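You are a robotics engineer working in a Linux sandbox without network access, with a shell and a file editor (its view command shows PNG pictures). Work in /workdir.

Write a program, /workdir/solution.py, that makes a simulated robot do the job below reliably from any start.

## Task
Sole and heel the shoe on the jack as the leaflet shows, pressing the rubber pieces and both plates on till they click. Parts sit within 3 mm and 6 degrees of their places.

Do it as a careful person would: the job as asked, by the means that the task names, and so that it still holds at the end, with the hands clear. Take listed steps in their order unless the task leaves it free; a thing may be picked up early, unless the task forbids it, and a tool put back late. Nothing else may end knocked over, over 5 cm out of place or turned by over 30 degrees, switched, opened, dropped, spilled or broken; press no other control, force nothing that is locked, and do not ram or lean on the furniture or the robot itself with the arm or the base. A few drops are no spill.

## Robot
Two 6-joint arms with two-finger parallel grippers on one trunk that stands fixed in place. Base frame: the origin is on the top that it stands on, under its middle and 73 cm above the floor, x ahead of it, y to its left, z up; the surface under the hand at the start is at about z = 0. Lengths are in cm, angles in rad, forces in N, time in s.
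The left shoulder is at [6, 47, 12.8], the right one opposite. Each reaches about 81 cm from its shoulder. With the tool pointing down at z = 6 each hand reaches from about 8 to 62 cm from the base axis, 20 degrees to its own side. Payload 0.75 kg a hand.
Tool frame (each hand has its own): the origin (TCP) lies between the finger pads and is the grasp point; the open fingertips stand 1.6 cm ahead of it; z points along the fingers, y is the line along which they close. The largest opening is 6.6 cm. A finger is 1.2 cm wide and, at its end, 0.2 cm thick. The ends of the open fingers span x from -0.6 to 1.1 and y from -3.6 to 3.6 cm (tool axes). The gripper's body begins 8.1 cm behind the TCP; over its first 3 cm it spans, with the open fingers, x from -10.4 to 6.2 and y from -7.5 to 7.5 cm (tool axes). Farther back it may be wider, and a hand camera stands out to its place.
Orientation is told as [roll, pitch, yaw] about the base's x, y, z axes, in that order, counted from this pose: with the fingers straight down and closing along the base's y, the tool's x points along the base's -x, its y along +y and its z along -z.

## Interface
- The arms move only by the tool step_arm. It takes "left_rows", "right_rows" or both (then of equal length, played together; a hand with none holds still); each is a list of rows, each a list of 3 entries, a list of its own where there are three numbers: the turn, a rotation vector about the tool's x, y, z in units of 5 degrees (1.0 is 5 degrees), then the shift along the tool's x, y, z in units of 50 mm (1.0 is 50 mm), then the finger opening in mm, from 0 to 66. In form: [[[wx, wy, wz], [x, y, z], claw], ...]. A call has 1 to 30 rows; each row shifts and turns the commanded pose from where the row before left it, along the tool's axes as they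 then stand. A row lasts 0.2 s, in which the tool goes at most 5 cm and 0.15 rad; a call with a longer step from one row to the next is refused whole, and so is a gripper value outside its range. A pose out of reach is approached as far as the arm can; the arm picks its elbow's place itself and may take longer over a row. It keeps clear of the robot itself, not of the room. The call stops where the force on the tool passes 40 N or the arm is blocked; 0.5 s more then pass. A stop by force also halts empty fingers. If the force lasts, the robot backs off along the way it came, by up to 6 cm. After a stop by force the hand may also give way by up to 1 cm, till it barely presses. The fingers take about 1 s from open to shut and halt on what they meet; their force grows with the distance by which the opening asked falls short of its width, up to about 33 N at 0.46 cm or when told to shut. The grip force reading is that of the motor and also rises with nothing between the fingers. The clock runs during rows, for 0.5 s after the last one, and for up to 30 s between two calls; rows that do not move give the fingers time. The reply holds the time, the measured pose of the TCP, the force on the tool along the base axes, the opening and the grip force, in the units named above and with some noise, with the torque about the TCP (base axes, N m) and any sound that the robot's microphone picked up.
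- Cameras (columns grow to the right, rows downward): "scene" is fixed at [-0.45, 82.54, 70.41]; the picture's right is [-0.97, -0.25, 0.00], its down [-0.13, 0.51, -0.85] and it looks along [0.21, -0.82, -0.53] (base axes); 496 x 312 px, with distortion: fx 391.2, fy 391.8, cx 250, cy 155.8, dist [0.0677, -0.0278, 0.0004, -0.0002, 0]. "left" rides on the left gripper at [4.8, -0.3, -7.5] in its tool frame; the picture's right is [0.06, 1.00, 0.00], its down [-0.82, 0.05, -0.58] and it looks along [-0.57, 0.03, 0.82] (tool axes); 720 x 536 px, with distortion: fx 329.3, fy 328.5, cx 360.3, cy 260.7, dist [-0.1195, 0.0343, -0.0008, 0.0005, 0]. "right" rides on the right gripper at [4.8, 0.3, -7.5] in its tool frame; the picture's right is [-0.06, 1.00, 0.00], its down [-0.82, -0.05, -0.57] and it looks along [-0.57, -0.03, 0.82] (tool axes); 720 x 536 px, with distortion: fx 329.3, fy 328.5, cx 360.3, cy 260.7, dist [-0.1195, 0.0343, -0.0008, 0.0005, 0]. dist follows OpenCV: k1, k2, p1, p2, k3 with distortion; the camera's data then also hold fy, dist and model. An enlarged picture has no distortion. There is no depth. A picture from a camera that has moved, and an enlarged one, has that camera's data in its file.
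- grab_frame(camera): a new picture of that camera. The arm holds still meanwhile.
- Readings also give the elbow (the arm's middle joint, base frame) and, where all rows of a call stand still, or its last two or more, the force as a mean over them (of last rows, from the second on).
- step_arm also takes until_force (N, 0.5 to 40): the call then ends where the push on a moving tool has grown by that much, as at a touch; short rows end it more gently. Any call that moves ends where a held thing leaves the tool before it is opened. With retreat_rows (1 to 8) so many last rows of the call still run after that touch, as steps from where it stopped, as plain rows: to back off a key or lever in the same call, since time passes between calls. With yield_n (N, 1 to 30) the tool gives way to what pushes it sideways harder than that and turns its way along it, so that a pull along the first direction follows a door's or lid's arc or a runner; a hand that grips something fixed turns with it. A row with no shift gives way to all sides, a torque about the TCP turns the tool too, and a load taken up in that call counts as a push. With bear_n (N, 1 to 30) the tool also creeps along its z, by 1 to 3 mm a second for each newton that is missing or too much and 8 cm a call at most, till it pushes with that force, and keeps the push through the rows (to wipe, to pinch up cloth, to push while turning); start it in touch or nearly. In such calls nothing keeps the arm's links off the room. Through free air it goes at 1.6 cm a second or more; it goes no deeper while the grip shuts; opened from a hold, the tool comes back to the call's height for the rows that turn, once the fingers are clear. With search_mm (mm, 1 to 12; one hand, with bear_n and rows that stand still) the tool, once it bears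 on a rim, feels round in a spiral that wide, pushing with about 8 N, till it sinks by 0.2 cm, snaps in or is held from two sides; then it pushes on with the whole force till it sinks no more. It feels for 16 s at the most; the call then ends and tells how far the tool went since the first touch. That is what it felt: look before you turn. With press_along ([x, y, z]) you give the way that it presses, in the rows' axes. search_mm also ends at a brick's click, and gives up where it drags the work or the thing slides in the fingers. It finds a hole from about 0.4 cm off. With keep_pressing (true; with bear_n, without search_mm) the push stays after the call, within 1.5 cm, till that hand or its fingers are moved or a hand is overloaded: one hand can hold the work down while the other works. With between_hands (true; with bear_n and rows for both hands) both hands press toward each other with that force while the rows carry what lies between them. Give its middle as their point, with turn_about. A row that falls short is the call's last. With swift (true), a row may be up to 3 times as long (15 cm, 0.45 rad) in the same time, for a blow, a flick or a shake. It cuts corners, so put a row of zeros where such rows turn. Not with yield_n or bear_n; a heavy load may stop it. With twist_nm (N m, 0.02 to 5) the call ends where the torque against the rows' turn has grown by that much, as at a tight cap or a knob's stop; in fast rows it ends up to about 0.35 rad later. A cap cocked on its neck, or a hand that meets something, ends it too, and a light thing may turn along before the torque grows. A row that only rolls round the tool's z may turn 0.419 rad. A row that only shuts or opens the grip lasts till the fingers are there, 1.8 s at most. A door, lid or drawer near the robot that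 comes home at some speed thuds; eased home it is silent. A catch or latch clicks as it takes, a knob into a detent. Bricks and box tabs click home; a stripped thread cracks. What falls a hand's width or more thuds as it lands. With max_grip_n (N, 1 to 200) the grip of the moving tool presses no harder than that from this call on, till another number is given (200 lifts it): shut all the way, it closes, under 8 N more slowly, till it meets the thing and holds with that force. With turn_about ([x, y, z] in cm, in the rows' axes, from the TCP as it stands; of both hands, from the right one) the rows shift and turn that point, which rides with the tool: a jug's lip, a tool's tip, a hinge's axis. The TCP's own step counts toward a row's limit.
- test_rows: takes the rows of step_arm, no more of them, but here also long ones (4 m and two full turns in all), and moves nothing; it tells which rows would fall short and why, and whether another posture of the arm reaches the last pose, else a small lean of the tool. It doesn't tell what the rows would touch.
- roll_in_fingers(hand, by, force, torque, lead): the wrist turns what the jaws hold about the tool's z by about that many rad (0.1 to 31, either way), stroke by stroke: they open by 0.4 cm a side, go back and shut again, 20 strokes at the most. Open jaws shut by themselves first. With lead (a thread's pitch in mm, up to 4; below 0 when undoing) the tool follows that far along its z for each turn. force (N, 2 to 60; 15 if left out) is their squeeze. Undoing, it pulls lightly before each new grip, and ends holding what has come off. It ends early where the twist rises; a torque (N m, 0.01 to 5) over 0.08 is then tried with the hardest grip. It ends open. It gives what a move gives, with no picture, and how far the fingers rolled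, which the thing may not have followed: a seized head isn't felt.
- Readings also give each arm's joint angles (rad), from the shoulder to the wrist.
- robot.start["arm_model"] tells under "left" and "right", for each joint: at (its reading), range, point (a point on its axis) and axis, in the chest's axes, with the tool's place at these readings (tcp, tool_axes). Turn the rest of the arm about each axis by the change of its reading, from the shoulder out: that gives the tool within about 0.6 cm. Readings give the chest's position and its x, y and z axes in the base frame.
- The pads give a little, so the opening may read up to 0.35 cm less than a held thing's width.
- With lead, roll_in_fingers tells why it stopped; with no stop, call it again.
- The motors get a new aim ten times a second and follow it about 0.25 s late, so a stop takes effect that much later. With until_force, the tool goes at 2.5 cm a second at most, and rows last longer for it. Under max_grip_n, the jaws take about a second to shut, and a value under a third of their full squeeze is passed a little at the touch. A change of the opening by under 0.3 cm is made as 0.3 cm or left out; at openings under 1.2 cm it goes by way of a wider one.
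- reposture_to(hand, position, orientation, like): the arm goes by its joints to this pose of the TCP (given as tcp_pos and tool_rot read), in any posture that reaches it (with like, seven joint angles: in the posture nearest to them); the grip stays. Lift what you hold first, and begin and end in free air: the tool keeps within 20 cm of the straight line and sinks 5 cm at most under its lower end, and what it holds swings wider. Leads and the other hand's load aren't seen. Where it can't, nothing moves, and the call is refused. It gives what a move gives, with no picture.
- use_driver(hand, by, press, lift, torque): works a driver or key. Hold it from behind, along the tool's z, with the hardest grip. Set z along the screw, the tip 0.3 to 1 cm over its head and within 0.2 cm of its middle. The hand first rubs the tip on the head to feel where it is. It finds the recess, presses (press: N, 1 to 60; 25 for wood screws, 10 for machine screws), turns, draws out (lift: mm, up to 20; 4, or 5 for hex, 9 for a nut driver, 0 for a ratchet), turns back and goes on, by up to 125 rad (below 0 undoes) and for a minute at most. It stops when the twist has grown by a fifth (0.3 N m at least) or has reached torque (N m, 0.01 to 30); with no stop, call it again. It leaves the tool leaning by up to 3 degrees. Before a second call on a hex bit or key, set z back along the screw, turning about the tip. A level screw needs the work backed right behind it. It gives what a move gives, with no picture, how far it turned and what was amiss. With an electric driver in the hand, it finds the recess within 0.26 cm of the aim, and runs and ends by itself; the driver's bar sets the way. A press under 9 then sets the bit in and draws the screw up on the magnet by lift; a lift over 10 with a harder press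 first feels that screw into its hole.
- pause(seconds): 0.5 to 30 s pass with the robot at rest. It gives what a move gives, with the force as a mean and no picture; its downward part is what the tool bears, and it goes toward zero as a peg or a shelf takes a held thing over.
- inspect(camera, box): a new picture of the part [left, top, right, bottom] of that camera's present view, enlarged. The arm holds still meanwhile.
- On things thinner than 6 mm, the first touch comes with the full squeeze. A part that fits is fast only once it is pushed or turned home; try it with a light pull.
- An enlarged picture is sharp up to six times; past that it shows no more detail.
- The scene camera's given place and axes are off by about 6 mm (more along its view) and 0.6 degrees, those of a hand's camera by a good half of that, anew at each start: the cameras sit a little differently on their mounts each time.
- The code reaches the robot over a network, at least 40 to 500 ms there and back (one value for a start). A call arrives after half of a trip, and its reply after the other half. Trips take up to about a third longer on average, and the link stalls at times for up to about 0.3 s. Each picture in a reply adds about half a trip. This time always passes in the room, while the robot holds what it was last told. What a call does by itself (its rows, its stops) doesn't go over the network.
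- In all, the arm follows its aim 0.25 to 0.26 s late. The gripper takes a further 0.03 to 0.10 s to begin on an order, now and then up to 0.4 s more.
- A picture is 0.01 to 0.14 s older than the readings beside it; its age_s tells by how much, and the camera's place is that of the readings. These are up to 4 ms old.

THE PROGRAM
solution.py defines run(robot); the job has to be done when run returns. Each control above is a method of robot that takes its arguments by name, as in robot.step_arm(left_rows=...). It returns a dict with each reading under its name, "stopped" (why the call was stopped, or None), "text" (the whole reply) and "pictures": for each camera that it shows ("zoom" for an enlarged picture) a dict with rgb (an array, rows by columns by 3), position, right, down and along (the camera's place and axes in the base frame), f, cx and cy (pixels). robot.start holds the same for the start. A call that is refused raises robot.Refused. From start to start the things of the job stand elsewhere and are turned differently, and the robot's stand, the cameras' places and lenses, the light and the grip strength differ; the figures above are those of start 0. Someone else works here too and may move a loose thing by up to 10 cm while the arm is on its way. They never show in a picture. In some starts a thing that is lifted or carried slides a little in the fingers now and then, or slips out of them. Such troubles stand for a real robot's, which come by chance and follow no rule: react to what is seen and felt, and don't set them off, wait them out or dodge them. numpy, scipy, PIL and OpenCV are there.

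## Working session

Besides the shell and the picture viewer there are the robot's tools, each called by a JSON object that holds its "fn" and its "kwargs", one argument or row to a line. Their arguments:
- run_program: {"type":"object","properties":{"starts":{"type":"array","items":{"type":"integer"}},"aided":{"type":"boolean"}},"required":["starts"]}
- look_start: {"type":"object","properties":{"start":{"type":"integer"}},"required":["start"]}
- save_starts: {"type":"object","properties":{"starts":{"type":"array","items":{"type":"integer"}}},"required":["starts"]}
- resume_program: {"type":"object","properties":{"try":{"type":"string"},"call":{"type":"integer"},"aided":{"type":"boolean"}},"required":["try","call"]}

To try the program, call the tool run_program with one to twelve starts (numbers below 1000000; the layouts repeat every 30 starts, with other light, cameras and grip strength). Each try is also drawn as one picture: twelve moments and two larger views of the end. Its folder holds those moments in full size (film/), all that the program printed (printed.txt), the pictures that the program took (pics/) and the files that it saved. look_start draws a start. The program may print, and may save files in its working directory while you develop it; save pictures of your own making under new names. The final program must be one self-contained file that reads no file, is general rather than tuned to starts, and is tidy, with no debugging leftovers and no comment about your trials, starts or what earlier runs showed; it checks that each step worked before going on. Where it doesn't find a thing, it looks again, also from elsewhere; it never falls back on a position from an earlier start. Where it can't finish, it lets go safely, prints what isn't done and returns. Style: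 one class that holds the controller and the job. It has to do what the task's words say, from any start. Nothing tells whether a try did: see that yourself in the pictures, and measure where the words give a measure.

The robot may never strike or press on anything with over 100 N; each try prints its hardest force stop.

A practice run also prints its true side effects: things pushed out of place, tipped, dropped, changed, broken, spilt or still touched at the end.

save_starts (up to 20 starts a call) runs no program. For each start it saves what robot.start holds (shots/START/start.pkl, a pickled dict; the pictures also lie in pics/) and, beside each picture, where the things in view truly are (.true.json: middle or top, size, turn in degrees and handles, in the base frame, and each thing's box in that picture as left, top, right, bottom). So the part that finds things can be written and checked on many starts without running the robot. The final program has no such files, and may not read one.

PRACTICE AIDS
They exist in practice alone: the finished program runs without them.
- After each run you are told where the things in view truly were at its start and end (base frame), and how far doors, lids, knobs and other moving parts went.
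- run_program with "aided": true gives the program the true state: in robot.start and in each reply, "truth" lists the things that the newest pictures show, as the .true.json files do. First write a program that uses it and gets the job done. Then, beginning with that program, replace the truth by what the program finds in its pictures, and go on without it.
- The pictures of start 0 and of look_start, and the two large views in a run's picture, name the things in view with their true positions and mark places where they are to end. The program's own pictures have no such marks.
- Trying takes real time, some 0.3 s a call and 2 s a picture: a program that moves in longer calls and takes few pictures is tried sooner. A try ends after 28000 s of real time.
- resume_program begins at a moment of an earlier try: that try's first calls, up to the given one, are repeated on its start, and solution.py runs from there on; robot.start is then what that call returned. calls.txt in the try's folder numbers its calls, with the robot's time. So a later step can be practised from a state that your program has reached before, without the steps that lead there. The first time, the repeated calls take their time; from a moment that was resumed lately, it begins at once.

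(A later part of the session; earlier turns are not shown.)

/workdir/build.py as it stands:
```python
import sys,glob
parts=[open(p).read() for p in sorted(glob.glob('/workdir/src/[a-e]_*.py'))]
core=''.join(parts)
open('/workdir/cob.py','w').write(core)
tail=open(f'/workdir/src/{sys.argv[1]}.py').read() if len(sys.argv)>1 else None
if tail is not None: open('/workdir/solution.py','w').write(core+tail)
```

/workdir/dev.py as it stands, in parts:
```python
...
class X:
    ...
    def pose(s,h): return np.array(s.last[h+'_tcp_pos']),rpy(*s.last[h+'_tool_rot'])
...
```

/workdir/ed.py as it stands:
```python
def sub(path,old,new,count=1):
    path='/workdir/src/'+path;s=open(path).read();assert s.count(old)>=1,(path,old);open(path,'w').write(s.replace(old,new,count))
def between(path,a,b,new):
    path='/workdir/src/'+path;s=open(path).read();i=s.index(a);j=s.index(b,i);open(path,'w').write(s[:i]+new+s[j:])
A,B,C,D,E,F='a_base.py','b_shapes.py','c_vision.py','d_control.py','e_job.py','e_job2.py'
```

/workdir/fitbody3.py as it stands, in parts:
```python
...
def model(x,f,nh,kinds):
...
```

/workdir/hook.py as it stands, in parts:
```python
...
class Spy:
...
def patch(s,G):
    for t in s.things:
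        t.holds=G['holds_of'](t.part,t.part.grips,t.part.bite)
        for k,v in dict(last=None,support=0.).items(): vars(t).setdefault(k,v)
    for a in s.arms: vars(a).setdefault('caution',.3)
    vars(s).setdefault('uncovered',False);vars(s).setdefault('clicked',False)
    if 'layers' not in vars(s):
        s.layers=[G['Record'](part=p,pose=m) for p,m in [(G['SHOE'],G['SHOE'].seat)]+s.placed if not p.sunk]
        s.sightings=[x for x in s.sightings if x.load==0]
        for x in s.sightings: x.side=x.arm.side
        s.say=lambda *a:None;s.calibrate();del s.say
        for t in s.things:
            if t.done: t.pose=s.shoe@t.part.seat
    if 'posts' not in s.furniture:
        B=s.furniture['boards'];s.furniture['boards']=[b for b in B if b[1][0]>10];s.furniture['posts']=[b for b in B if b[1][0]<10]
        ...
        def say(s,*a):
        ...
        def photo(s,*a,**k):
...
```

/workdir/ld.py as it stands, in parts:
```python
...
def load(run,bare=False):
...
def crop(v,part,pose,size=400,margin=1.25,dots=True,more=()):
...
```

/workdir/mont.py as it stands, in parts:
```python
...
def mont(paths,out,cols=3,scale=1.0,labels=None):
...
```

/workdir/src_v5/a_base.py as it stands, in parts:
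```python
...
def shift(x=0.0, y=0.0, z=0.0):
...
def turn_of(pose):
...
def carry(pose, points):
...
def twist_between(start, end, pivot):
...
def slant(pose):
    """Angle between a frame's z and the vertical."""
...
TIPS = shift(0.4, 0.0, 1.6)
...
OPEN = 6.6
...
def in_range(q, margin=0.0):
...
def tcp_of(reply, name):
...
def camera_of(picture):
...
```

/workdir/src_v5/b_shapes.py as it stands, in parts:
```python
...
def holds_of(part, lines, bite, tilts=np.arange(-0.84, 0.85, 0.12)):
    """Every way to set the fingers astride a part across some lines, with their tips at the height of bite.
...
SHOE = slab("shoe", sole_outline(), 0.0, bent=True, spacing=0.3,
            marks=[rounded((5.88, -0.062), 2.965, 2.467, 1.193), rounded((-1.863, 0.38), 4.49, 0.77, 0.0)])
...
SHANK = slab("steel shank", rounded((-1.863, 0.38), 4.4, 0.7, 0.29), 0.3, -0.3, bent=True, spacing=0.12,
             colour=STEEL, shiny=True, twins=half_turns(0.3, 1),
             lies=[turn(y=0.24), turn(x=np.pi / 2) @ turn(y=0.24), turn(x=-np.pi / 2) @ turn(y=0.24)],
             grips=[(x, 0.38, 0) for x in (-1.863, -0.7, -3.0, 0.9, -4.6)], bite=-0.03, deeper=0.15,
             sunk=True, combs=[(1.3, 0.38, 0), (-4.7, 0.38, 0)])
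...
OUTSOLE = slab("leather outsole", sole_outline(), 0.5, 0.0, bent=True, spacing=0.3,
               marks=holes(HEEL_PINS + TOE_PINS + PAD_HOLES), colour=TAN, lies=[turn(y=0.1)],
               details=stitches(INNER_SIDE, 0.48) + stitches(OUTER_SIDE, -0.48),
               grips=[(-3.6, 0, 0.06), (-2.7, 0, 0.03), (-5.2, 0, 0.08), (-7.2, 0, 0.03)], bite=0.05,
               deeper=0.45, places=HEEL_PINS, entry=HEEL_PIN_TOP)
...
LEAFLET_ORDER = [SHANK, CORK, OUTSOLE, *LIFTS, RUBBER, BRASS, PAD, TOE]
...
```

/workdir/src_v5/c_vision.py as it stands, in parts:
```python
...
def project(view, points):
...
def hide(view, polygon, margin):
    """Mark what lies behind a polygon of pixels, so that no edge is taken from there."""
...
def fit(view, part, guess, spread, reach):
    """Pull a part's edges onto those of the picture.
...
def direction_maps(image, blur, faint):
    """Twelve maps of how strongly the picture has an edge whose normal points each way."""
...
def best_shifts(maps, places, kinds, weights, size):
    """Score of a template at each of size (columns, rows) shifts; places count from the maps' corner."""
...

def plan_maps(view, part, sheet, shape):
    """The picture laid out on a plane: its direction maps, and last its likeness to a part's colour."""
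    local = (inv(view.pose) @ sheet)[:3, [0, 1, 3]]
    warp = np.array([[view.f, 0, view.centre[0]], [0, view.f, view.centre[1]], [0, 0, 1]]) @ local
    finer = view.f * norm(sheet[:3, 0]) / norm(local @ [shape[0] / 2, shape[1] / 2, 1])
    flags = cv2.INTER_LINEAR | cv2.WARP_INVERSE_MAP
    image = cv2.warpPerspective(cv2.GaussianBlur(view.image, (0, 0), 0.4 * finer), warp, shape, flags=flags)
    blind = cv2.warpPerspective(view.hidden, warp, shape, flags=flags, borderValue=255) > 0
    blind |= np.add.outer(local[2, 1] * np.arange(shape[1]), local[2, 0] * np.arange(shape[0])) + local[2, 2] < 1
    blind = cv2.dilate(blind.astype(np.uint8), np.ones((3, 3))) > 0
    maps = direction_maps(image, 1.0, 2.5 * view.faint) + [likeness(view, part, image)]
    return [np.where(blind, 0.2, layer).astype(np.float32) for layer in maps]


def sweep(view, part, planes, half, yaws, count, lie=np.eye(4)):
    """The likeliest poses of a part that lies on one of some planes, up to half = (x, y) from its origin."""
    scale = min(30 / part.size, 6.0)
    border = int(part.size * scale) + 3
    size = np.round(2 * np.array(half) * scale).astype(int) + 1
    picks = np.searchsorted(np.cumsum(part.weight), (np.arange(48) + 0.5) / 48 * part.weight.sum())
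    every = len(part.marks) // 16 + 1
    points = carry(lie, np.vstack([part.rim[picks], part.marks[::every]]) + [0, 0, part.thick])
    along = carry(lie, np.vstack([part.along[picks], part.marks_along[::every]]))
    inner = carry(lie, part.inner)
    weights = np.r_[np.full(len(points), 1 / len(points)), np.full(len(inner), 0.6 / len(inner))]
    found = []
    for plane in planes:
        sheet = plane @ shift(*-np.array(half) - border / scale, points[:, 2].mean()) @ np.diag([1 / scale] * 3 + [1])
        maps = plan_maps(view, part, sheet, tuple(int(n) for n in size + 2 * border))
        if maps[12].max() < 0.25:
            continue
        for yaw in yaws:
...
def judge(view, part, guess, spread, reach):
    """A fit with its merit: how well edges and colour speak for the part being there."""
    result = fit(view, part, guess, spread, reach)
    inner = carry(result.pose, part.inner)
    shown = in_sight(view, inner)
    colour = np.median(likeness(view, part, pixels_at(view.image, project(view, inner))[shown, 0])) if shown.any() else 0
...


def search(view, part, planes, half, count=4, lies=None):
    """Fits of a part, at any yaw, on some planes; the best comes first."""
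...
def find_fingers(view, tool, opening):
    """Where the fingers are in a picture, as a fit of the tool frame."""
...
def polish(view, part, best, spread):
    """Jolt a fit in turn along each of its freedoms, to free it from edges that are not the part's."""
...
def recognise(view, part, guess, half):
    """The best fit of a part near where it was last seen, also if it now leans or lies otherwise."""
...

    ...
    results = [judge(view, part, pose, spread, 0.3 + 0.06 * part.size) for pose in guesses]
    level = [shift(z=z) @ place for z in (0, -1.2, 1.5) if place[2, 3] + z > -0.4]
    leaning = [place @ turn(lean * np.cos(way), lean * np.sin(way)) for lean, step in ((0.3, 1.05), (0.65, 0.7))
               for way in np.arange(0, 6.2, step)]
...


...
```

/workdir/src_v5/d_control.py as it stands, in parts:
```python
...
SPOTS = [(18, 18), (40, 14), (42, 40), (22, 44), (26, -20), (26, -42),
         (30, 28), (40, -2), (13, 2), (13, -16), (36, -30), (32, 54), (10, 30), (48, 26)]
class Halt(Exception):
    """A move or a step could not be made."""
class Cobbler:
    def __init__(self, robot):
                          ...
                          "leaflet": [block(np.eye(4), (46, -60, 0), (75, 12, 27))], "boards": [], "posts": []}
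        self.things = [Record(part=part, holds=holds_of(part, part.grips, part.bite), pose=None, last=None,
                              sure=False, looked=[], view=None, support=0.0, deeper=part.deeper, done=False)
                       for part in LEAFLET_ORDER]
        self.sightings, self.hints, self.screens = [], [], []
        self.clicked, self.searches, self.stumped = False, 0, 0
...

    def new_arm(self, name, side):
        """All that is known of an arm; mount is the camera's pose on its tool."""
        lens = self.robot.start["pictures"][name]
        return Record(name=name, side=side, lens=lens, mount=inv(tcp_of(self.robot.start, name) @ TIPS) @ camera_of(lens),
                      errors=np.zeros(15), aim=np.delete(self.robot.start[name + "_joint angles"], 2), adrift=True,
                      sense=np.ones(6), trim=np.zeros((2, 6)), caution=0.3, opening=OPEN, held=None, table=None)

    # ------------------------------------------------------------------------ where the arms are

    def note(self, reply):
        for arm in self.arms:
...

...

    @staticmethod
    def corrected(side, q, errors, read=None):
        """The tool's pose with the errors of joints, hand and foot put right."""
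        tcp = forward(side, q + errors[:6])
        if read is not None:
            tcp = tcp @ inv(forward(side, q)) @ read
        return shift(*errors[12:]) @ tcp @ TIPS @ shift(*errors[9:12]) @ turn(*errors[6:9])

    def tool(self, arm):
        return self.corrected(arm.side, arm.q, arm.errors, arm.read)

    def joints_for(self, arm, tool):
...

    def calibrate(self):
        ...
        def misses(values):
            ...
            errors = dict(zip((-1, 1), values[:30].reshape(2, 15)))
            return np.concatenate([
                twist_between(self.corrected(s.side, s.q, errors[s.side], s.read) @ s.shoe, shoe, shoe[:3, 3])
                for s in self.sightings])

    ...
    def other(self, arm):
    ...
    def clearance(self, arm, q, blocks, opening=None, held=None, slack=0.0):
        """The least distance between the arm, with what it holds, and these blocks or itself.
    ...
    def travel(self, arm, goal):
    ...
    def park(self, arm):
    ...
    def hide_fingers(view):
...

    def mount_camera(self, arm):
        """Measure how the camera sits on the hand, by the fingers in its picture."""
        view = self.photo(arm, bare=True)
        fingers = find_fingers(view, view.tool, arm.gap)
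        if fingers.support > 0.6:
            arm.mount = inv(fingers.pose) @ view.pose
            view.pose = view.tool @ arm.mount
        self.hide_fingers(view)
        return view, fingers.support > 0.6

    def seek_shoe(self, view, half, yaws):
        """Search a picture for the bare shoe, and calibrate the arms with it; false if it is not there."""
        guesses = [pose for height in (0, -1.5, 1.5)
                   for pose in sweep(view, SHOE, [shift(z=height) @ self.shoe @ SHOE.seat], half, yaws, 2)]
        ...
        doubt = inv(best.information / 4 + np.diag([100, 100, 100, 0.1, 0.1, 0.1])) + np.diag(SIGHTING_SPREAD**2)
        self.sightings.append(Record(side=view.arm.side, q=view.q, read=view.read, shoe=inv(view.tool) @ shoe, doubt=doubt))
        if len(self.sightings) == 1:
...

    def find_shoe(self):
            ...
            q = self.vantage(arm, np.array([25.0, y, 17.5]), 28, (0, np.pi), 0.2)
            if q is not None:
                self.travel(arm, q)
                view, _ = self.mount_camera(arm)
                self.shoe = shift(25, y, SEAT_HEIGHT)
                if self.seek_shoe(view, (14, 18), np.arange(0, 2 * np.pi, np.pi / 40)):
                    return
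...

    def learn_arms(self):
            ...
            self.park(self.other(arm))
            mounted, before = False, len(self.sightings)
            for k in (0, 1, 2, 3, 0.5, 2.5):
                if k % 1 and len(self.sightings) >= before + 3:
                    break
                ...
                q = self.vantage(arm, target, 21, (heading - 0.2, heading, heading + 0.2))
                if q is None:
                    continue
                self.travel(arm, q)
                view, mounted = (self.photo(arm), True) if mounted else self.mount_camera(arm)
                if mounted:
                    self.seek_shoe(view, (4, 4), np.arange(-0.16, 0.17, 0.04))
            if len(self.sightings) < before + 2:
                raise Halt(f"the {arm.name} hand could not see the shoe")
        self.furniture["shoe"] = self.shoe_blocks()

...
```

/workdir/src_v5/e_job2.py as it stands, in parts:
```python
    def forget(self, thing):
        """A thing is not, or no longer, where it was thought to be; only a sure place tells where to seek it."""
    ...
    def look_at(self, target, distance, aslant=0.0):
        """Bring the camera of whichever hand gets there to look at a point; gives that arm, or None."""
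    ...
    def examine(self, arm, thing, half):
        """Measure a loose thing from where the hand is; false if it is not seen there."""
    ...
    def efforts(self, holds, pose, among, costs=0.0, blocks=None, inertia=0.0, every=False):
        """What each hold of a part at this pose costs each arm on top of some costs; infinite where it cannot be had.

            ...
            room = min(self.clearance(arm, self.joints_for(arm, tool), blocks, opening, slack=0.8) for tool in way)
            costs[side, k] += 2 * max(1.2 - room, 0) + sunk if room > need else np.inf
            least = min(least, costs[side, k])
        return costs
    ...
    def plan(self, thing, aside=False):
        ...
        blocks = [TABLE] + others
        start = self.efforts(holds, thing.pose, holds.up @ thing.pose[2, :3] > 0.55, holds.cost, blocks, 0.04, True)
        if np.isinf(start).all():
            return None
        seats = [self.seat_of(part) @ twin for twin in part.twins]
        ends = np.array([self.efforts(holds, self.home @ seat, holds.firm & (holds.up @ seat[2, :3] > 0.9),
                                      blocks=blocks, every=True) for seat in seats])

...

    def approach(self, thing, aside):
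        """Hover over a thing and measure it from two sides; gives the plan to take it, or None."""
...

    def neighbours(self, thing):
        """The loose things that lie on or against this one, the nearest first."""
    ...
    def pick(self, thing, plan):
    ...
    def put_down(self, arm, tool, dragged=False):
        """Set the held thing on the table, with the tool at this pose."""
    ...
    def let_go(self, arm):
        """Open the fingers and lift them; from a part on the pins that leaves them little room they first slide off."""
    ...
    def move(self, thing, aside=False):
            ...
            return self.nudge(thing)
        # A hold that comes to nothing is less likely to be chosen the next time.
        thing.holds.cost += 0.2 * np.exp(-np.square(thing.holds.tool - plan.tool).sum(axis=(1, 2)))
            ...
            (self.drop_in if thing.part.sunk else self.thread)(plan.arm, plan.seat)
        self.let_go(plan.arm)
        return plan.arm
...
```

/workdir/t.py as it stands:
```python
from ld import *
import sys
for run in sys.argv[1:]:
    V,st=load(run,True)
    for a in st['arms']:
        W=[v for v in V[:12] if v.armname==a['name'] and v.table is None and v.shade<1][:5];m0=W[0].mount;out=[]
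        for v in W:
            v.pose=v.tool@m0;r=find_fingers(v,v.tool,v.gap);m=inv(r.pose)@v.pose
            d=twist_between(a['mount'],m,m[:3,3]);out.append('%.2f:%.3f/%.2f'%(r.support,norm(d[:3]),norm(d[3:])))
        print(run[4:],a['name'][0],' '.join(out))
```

```bash
cd /workdir; cat > e2.py <<'EOF'
from ed import *
between(C,'    points, along = model.marks, model.marks_along\n    place = project(view, carry(tool, points))','def polish(','''    span = int(0.16 * view.f)
    maps = [np.pad(layer, 400) for layer in direction_maps(view.image, 2.0, 6 * view.faint)]
    fits = []
    for ahead in np.arange(-1.5, 1.6, 0.25):
        guess = shift(*ahead * view.pose[:3, 2]) @ tool
        place = project(view, carry(guess, model.marks))
        way = project(view, carry(guess, model.marks + 0.01 * model.marks_along)) - place
        kinds = np.round(np.arctan2(way[:, 1], way[:, 0]) * 12 / np.pi + 6).astype(int) % 12
        score = best_shifts(maps, place + 400 - span, kinds, np.ones(len(kinds)), np.array([2 * span + 1] * 2))
        aside = (np.array(cv2.minMaxLoc(score)[3]) - span) / view.f * (9.5 + ahead)
        fits.append(fit(view, model, shift(*view.pose[:3, :2] @ aside) @ guess, [0.008] * 3 + [0.4] * 3, 0.3))
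    return max(fits, key=lambda result: result.support)


''')
EOF
PYTHONPATH=. python e2.py; python build.py x_first; time python t.py 038_start80 038_start72 038_start76 038_start65 037_start90 034_start44 034_start53 032_start3 032_start14
```

```text
start80 l 0.98:0.000/0.00 0.96:0.001/0.01 1.00:0.000/0.00 0.98:0.001/0.01 0.96:0.002/0.02
start80 r 0.99:0.032/1.31 1.00:0.032/1.31 1.00:0.032/1.30 0.95:0.034/1.32 0.98:0.032/1.30
start72 l 0.99:0.007/0.55 0.96:0.007/0.55 0.99:0.007/0.55 0.98:0.007/0.55 0.93:0.007/0.55
start72 r 0.97:0.002/0.02 0.99:0.001/0.02 0.99:0.001/0.01 0.99:0.002/0.02 0.99:0.001/0.02
start76 l 0.98:0.000/0.00 0.94:0.001/0.01 1.00:0.001/0.01 0.97:0.002/0.02 0.99:0.002/0.02
start76 r 0.96:0.001/0.01 0.98:0.001/0.01 0.95:0.001/0.01 0.91:0.002/0.01 0.83:0.001/0.01
start65 l 0.98:0.000/0.00 0.98:0.001/0.01 0.99:0.001/0.01 0.96:0.000/0.00 0.96:0.001/0.01
start65 r 0.94:0.001/0.01 0.99:0.001/0.01 0.97:0.001/0.02 0.97:0.003/0.04 0.97:0.002/0.02
start90 l 0.97:0.000/0.00 1.00:0.001/0.01 1.00:0.001/0.01 0.92:0.001/0.01 0.93:0.001/0.02
start90 r 0.99:0.001/0.01 0.99:0.001/0.01 0.96:0.001/0.01 1.00:0.001/0.01 1.00:0.001/0.01
start44 l 0.98:0.000/0.00 0.99:0.001/0.01 0.99:0.001/0.01 0.94:0.001/0.01 0.95:0.002/0.02
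start44 r 0.98:0.001/0.01 0.99:0.002/0.02 0.98:0.001/0.01 0.99:0.002/0.02 0.99:0.002/0.02
start53 l 0.99:0.000/0.00 0.98:0.000/0.00 1.00:0.001/0.00 0.98:0.001/0.01
start53 r 0.99:0.002/0.02 0.99:0.002/0.02 0.96:0.001/0.01 0.97:0.003/0.03 0.99:0.002/0.02
start3 l 0.98:0.000/0.00 0.94:0.001/0.01 1.00:0.000/0.00 0.98:0.001/0.01 0.98:0.001/0.01
start3 r 0.95:0.001/0.01 0.99:0.001/0.00 0.97:0.000/0.00 0.95:0.001/0.01 0.94:0.001/0.01
start14 l 0.96:0.000/0.00 0.99:0.000/0.00 0.99:0.001/0.01 0.94:0.001/0.01 0.95:0.000/0.01
start14 r 1.00:0.001/0.01 0.99:0.001/0.00 0.97:0.000/0.00 0.99:0.000/0.00 0.99:0.000/0.00
real	0m32.210s
user	0m27.995s
sys	0m3.837s
```

```bash
cd /workdir; cat > e2.py <<'EOF'
from ed import *
# mount
between(D,'    def new_arm(','    # ------------------------------------------------------------------------ where the arms are','''    def new_arm(self, name, side):
        """All that is known of an arm; mount is the camera's pose on its tool, as given and as measured."""
        start = self.robot.start
        lens = start["pictures"][name]
        mount = inv(tcp_of(start, name) @ TIPS) @ camera_of(lens)
        return Record(name=name, side=side, lens=lens, given_mount=mount, mount=mount, mount_support=0.0,
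                      errors=np.zeros(15), aim=np.delete(start[name + "_joint angles"], 2), adrift=True,
                      sense=np.ones(6), trim=np.zeros((2, 6)), caution=0.3, opening=OPEN, held=None, table=None)

''')
between(D,'    def mount_camera(','    def seek_shoe(','''    def mount_camera(self, arm):
        """A picture whose fingers tell how the camera sits on the hand, unless an earlier one told it better."""
        view = self.photo(arm, bare=True)
        if arm.mount_support < 0.93:
            fingers = find_fingers(view, view.pose @ inv(arm.given_mount), arm.gap)
            self.say("fingers", arm.name, fingers.support)
            if fingers.support > max(arm.mount_support, 0.6):
                arm.mount, arm.mount_support = inv(fingers.pose) @ view.pose, fingers.support
                view.pose = view.tool @ arm.mount
        self.hide_fingers(view)
        return view

''')
sub(D,'view, _ = self.mount_camera(arm)','view = self.mount_camera(arm)')
sub(D,'Record(side=view.arm.side, q=view.q, read=view.read, shoe=inv(view.tool) @ shoe, doubt=doubt)','Record(arm=view.arm, q=view.q, read=view.read, shoe=inv(view.pose) @ shoe, doubt=doubt)')
sub(D,'''            return np.concatenate([
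                twist_between(self.corrected(s.side, s.q, errors[s.side], s.read) @ s.shoe, shoe, shoe[:3, 3])
                for s in self.sightings])''','''            seen = [self.corrected(s.arm.side, s.q, errors[s.arm.side], s.read) @ s.arm.mount @ s.shoe
                    for s in self.sightings]
            return np.concatenate([twist_between(pose, shoe, shoe[:3, 3]) for pose in seen])''')
sub(D,'mounted, before = False, len(self.sightings)','before = len(self.sightings)')
sub(D,'if k % 1 and len(self.sightings) >= before + 3:','if k % 1 and len(self.sightings) >= before + 3 and arm.mount_support > 0.88:')
sub(D,'''                if q is None:
                    continue
                self.travel(arm, q)
                view, mounted = (self.photo(arm), True) if mounted else self.mount_camera(arm)
                if mounted:
                    self.seek_shoe(view, (4, 4), np.arange(-0.16, 0.17, 0.04))
            if len(self.sightings) < before + 2:
                raise Halt(f"the {arm.name} hand could not see the shoe")''','''                if q is not None:
                    self.travel(arm, q)
                    self.seek_shoe(self.mount_camera(arm), (4, 4), np.arange(-0.16, 0.17, 0.04))
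            if len(self.sightings) < before + 2 or not arm.mount_support:
                raise Halt(f"the {arm.name} camera could not make out the shoe and its fingers")''')
# side-lying colour
sub(C,'def plan_maps(','''def upper_face(part, pose):
    """Points on the face of a part that is uppermost at a pose."""
    side = part.rim[part.out @ pose[2, :3] > 0.8][::5] + [0, 0, part.thick / 2]
    return carry(pose, side if len(side) else part.inner)


def plan_maps(''')
sub(C,'inner = carry(lie, part.inner)','inner = upper_face(part, lie)')
sub(C,'inner = carry(result.pose, part.inner)','inner = upper_face(part, result.pose)')
sub(C,'''    level = [shift(z=z) @ place for z in (0, -1.2, 1.5) if place[2, 3] + z > -0.4]
''','''    level = [shift(z=z) @ place for z in (0, -1.2, -2.4, 1.5) if place[2, 3] + z > -0.4]
''')
# per arm doubts
sub(D,'''        self.things = [Record(part=part, holds=holds_of(part, part.grips, part.bite), pose=None, last=None,
                              sure=False, looked=[], view=None, support=0.0, deeper=part.deeper, done=False)
                       for part in LEAFLET_ORDER]
''','''        self.things = [self.new_thing(part) for part in LEAFLET_ORDER]
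''')
sub(D,'''    # ------------------------------------------------------------------------ where the arms are''','''    @staticmethod
    def new_thing(part):
        """All that is known of a part on the table; the setbacks add to each arm's costs of each hold."""
        holds = holds_of(part, part.grips, part.bite)
        return Record(part=part, holds=holds, pose=None, last=None, sure=False, looked=[], view=None, support=0.0,
                      pick_setbacks=np.zeros((2, len(holds.cost))), seat_setbacks=np.zeros((2, len(holds.cost))),
                      deeper=part.deeper, done=False)

    # ------------------------------------------------------------------------ where the arms are''')
sub(F,'''        start = self.efforts(holds, thing.pose, holds.up @ thing.pose[2, :3] > 0.55, holds.cost, blocks, 0.04, True)
''','''        start = self.efforts(holds, thing.pose, holds.up @ thing.pose[2, :3] > 0.55,
                             holds.cost + thing.pick_setbacks, blocks, 0.04, True)
''')
sub(F,'''blocks=blocks, every=True) for seat in seats])''','''thing.seat_setbacks, blocks, every=True) for seat in seats])''')
sub(F,'''            costs[side, k] += 2 * max(1.2 - room, 0) + sunk if room > need else np.inf
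''','''            roomy = self.clearance(arm, self.joints_for(arm, way[0]), self.furniture["shoe"], opening, slack=9.0)
            costs[side, k] += 2 * max(1.2 - room, 0) + 0.5 * max(2.5 - roomy, 0) + sunk if room > need else np.inf
''')
between(F,'    def approach(','    def neighbours(','''    @contextlib.contextmanager
    def trying(self, thing, plan, setbacks):
        """An arm and a hold that come to nothing are less likely to be chosen the next time."""
        try:
            yield
        except Halt:
            alike = np.exp(-np.square(thing.holds.tool - plan.tool).sum(axis=(1, 2)))
            setbacks[int(plan.arm is self.right)] += 0.2 + 0.3 * alike
            raise

    def look_over(self, thing):
        """Measure a thing from above, with whichever hand gets there; false if it is not seen."""
        arm = self.look_at(thing.pose[:3, 3], 14 + thing.part.size, 0.3)
        return arm is not None and self.examine(arm, thing, 2.5)

    def look_astride(self, thing, plan):
        """Measure a thing from both sides of a hold, with the hand that is to take it; false if it is not seen."""
        arm, holds, seen = plan.arm, [thing.pose @ plan.tool, thing.pose @ plan.gate], False
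        self.park(self.other(arm))
        arm.opening = OPEN
        blocks = self.blocks(arm)
        for side in (1, -1):
            for aside, back, hold in itertools.product((2.2, 0), (5, 8, 4), holds):
                q = self.joints_for(arm, hold @ shift(0, side * aside, -back))
                if in_range(q) and self.clearance(arm, q, blocks, OPEN) > 1.0:
                    self.travel(arm, q)
                    seen |= self.examine(arm, thing, 1.0 if seen else 2.5)
                    break
        return seen

    def approach(self, thing, aside):
        """Come near a thing and measure it; gives the plan to take it, or None."""
        plan = self.plan(thing, aside)
        if plan is None:
            if self.look_over(thing):
                plan = self.plan(thing, aside)
            elif aside or all(other.part is not OUTSOLE for other in self.neighbours(thing)):
                self.miss(thing)
        for _ in range(3):
            if plan is None:
                break
            arm, before = plan.arm, thing.pose @ plan.tool
            self.say("plan", thing.part.name, arm.name, "cost %.2f" % plan.cost, "tilt %.0f" % np.degrees(np.arccos(-(plan.up @ plan.tool[:3, 2]))), plan.tool[:3, 3], "w %.2f" % plan.width, "" if plan.seat is not None else ("via", plan.goal[:3, 3], plan.dragged))
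            with self.trying(thing, plan, thing.pick_setbacks):
                seen = self.look_astride(thing, plan)
            if not seen and not self.look_over(thing):
                self.miss(thing)
            plan = self.plan(thing, aside)
            if plan is not None and plan.arm is arm and norm(turn_of(inv(before) @ thing.pose @ plan.tool)) < 0.6:
                break
        return plan

    def miss(self, thing):
        self.forget(thing)
        raise Halt(f"the {thing.part.name} is not where it was")

''')
between(F,'        # A hold that comes to nothing is less likely','        self.let_go(plan.arm)','''        with self.trying(thing, plan, thing.pick_setbacks):
            self.pick(thing, plan)
        if plan.seat is None:
            self.put_down(plan.arm, plan.goal @ plan.tool, plan.dragged)
            thing.pick_setbacks[:] = 0.0
        else:
            with self.trying(thing, plan, thing.seat_setbacks):
                (self.drop_in if thing.part.sunk else self.thread)(plan.arm, plan.seat)
''')
EOF
PYTHONPATH=. python e2.py; python build.py x_first
python - <<'EOF'
s=open('/workdir/hook.py').read()
s=s.replace("        for k,v in dict(last=None,support=0.).items(): vars(t).setdefault(k,v)","        for k,v in vars(G['Cobbler'].new_thing(t.part)).items(): vars(t).setdefault(k,v)\n    vars(s).setdefault('home',s.shoe);vars(s).setdefault('stumped',0)")
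open('/workdir/hook.py','w').write(s)
EOF
cat > t.py <<'EOF'
from ld import *
from mont import mont
V,st=load('038_start65');ims=[];L=[]
def mask(v):
    top=carry(v.shoe@SHOE.seat,SHOE.rim[::4]);sc=np.vstack([top,top*[1,1,0]+[0,0,1.5]])
    if carry(inv(v.pose),sc)[:,2].min()>1: hide(v,cv2.convexHull(project(v,sc).astype(np.float32))[:,0],3)
for k in range(10,16):
    v=V[k];v.table=[a for a in st['arms'] if a['name']==v.armname][0]['table'];mask(v)
    print(k,[('%.2f'%r.merit,np.round(r.pose[:3,3],1).tolist()) for r in search(v,SHANK,[shift(*SPOTS[k-10],1.2)],(22,33),8)[:2]])
for k in (16,17,22,25,26,27):
    v=V[k];mask(v);g=v.things[0] if k!=17 else r.pose
    r=recognise(v,SHANK,g,2.5);print(k,'%.2f sup %.2f col %.2f seen %.2f'%(r.merit,r.support,r.colour,r.seen),r.pose[:3,3],np.degrees(slant(r.pose)))
    v.rgb=np.where(v.hidden[...,None]>0,v.rgb//2,v.rgb);ims.append(crop(v,SHANK,r.pose,450));L.append(str(k))
mont(ims,'v/a.png',3,1,L)
EOF
python t.py
```

```text
10 [('0.66', [27.8, 18.9, 1.7]), ('0.53', [26.4, 26.0, 1.5])]
11 [('0.65', [29.3, 19.2, 2.8]), ('0.52', [43.9, 27.1, 1.3])]
12 [('0.62', [52.0, 68.2, 2.3]), ('0.57', [39.4, 70.2, 1.5])]
13 [('0.58', [31.6, 48.8, 0.6]), ('0.57', [31.1, 46.8, 0.6])]
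14 [('0.50', [17.5, -38.1, 1.0]), ('0.47', [28.0, -42.9, 1.0])]
15 [('0.61', [20.5, -42.8, 0.4]), ('0.55', [14.4, -46.6, 0.9])]
16 0.47 sup 0.67 col 0.45 seen 0.66 [32.287 21.961  2.084] 13.701012098315534
17 0.41 sup 0.63 col 0.41 seen 0.61 [33.185 22.742  3.662] 18.826709659963328
22 0.46 sup 0.66 col 0.44 seen 0.66 [31.728 21.994  1.608] 14.241659440493798
25 0.43 sup 0.54 col 0.46 seen 1.00 [30.359 21.993  1.154] 32.71403059838614
26 0.46 sup 0.60 col 0.85 seen 0.54 [26.593 18.794  1.343] 93.02485885739425
27 0.47 sup 0.68 col 0.30 seen 0.79 [28.843 16.328  1.534] 12.17030811203868
```

View /workdir/v/a.png

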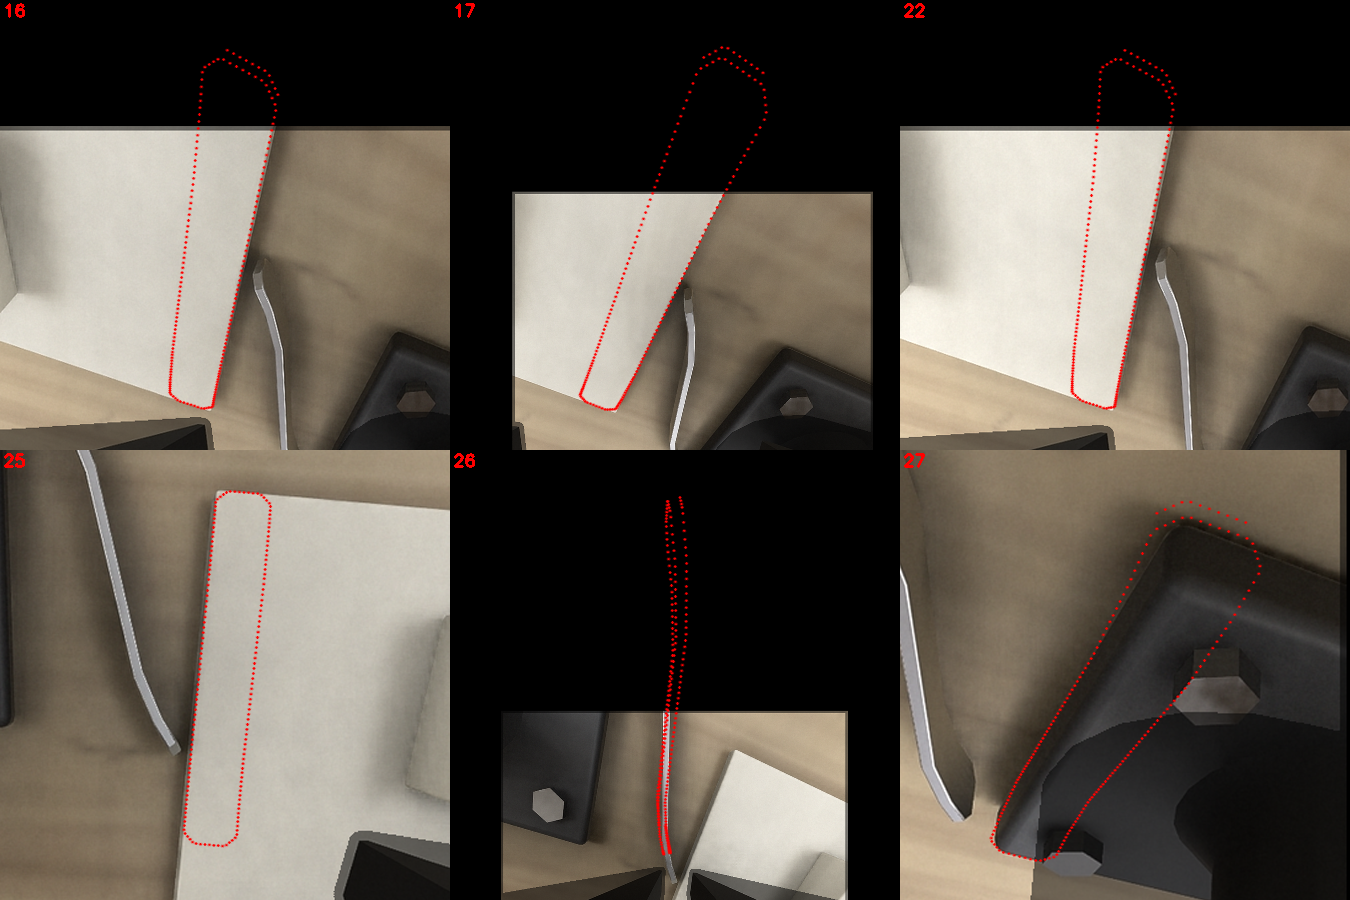

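```bash
cd /workdir && ls && wc -l src/*.py && cat order.txt wait.txt resume.txt; cat t.py
```

```text
__pycache__
an10.py
an_body.py
an_droop.py
an_gap.py
an_guard.py
an_hold.py
an_probe.py
an_probe2.py
an_probe3.py
an_route.py
ba0.py
ba1.pkl
ba1.py
ba2.pkl
ba2.py
body.pkl
body2.pkl
body3.pkl
build.py
cams8.pkl
cases.pkl
ck.py
cob.py
dashes.npy
dev.py
e1.py
e2.py
ed.py
edge.py
err1.py
err2.py
err3.py
fing.py
fitbody.py
fitbody2.py
fitbody3.py
fits14.pkl
fk.py
hook.py
lay.py
lay2.py
ld.py
leaf.pkl
lg.sh
mkprobe.py
mont.py
o2.sh
order.txt
ov.sh
parts0.py
parts1.pkl
parts1.py
parts2.py
pics
pinfit.py
plot.py
rect.pkl
rect_lea.npy
rect_rub.npy
refine.py
reload.txt
resume.txt
runs
shank.pkl
shoeviews.pkl
shots
smoke.py
sole.pkl
solution.py
src
src_v1
src_v2
src_v3
src_v4
src_v5
start0
surv.pkl
sv.py
t.py
t1.py
t1.txt
t2.py
t2.txt
t3.py
t4.py
t5.py
t6.py
t7.py
tf.py
tf2.py
tf3.py
tp2.py
tplan.py
ts.py
v
vis.py
wait.txt
   186 src/a_base.py
   281 src/b_shapes.py
   338 src/c_vision.py
   490 src/d_control.py
    96 src/e_job.py
   805 src/e_job2.py
    31 src/x_collect.py
    34 src/x_first.py
    33 src/x_fric.py
    15 src/x_probe.py
    21 src/x_touch.py
  2330 total

0
021_start0 155 c.upto=4
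020_start2 211
022_start2 319
from ld import *
from mont import mont
V,st=load('038_start65');ims=[];L=[]
def mask(v):
    top=carry(v.shoe@SHOE.seat,SHOE.rim[::4]);sc=np.vstack([top,top*[1,1,0]+[0,0,1.5]])
    if carry(inv(v.pose),sc)[:,2].min()>1: hide(v,cv2.convexHull(project(v,sc).astype(np.float32))[:,0],3)
for k in range(10,16):
    v=V[k];v.table=[a for a in st['arms'] if a['name']==v.armname][0]['table'];mask(v)
    print(k,[('%.2f'%r.merit,np.round(r.pose[:3,3],1).tolist()) for r in search(v,SHANK,[shift(*SPOTS[k-10],1.2)],(22,33),8)[:2]])
for k in (16,17,22,25,26,27):
    v=V[k];mask(v);g=v.things[0] if k!=17 else r.pose
    r=recognise(v,SHANK,g,2.5);print(k,'%.2f sup %.2f col %.2f seen %.2f'%(r.merit,r.support,r.colour,r.seen),r.pose[:3,3],np.degrees(slant(r.pose)))
    v.rgb=np.where(v.hidden[...,None]>0,v.rgb//2,v.rgb);ims.append(crop(v,SHANK,r.pose,450));L.append(str(k))
mont(ims,'v/a.png',3,1,L)
```

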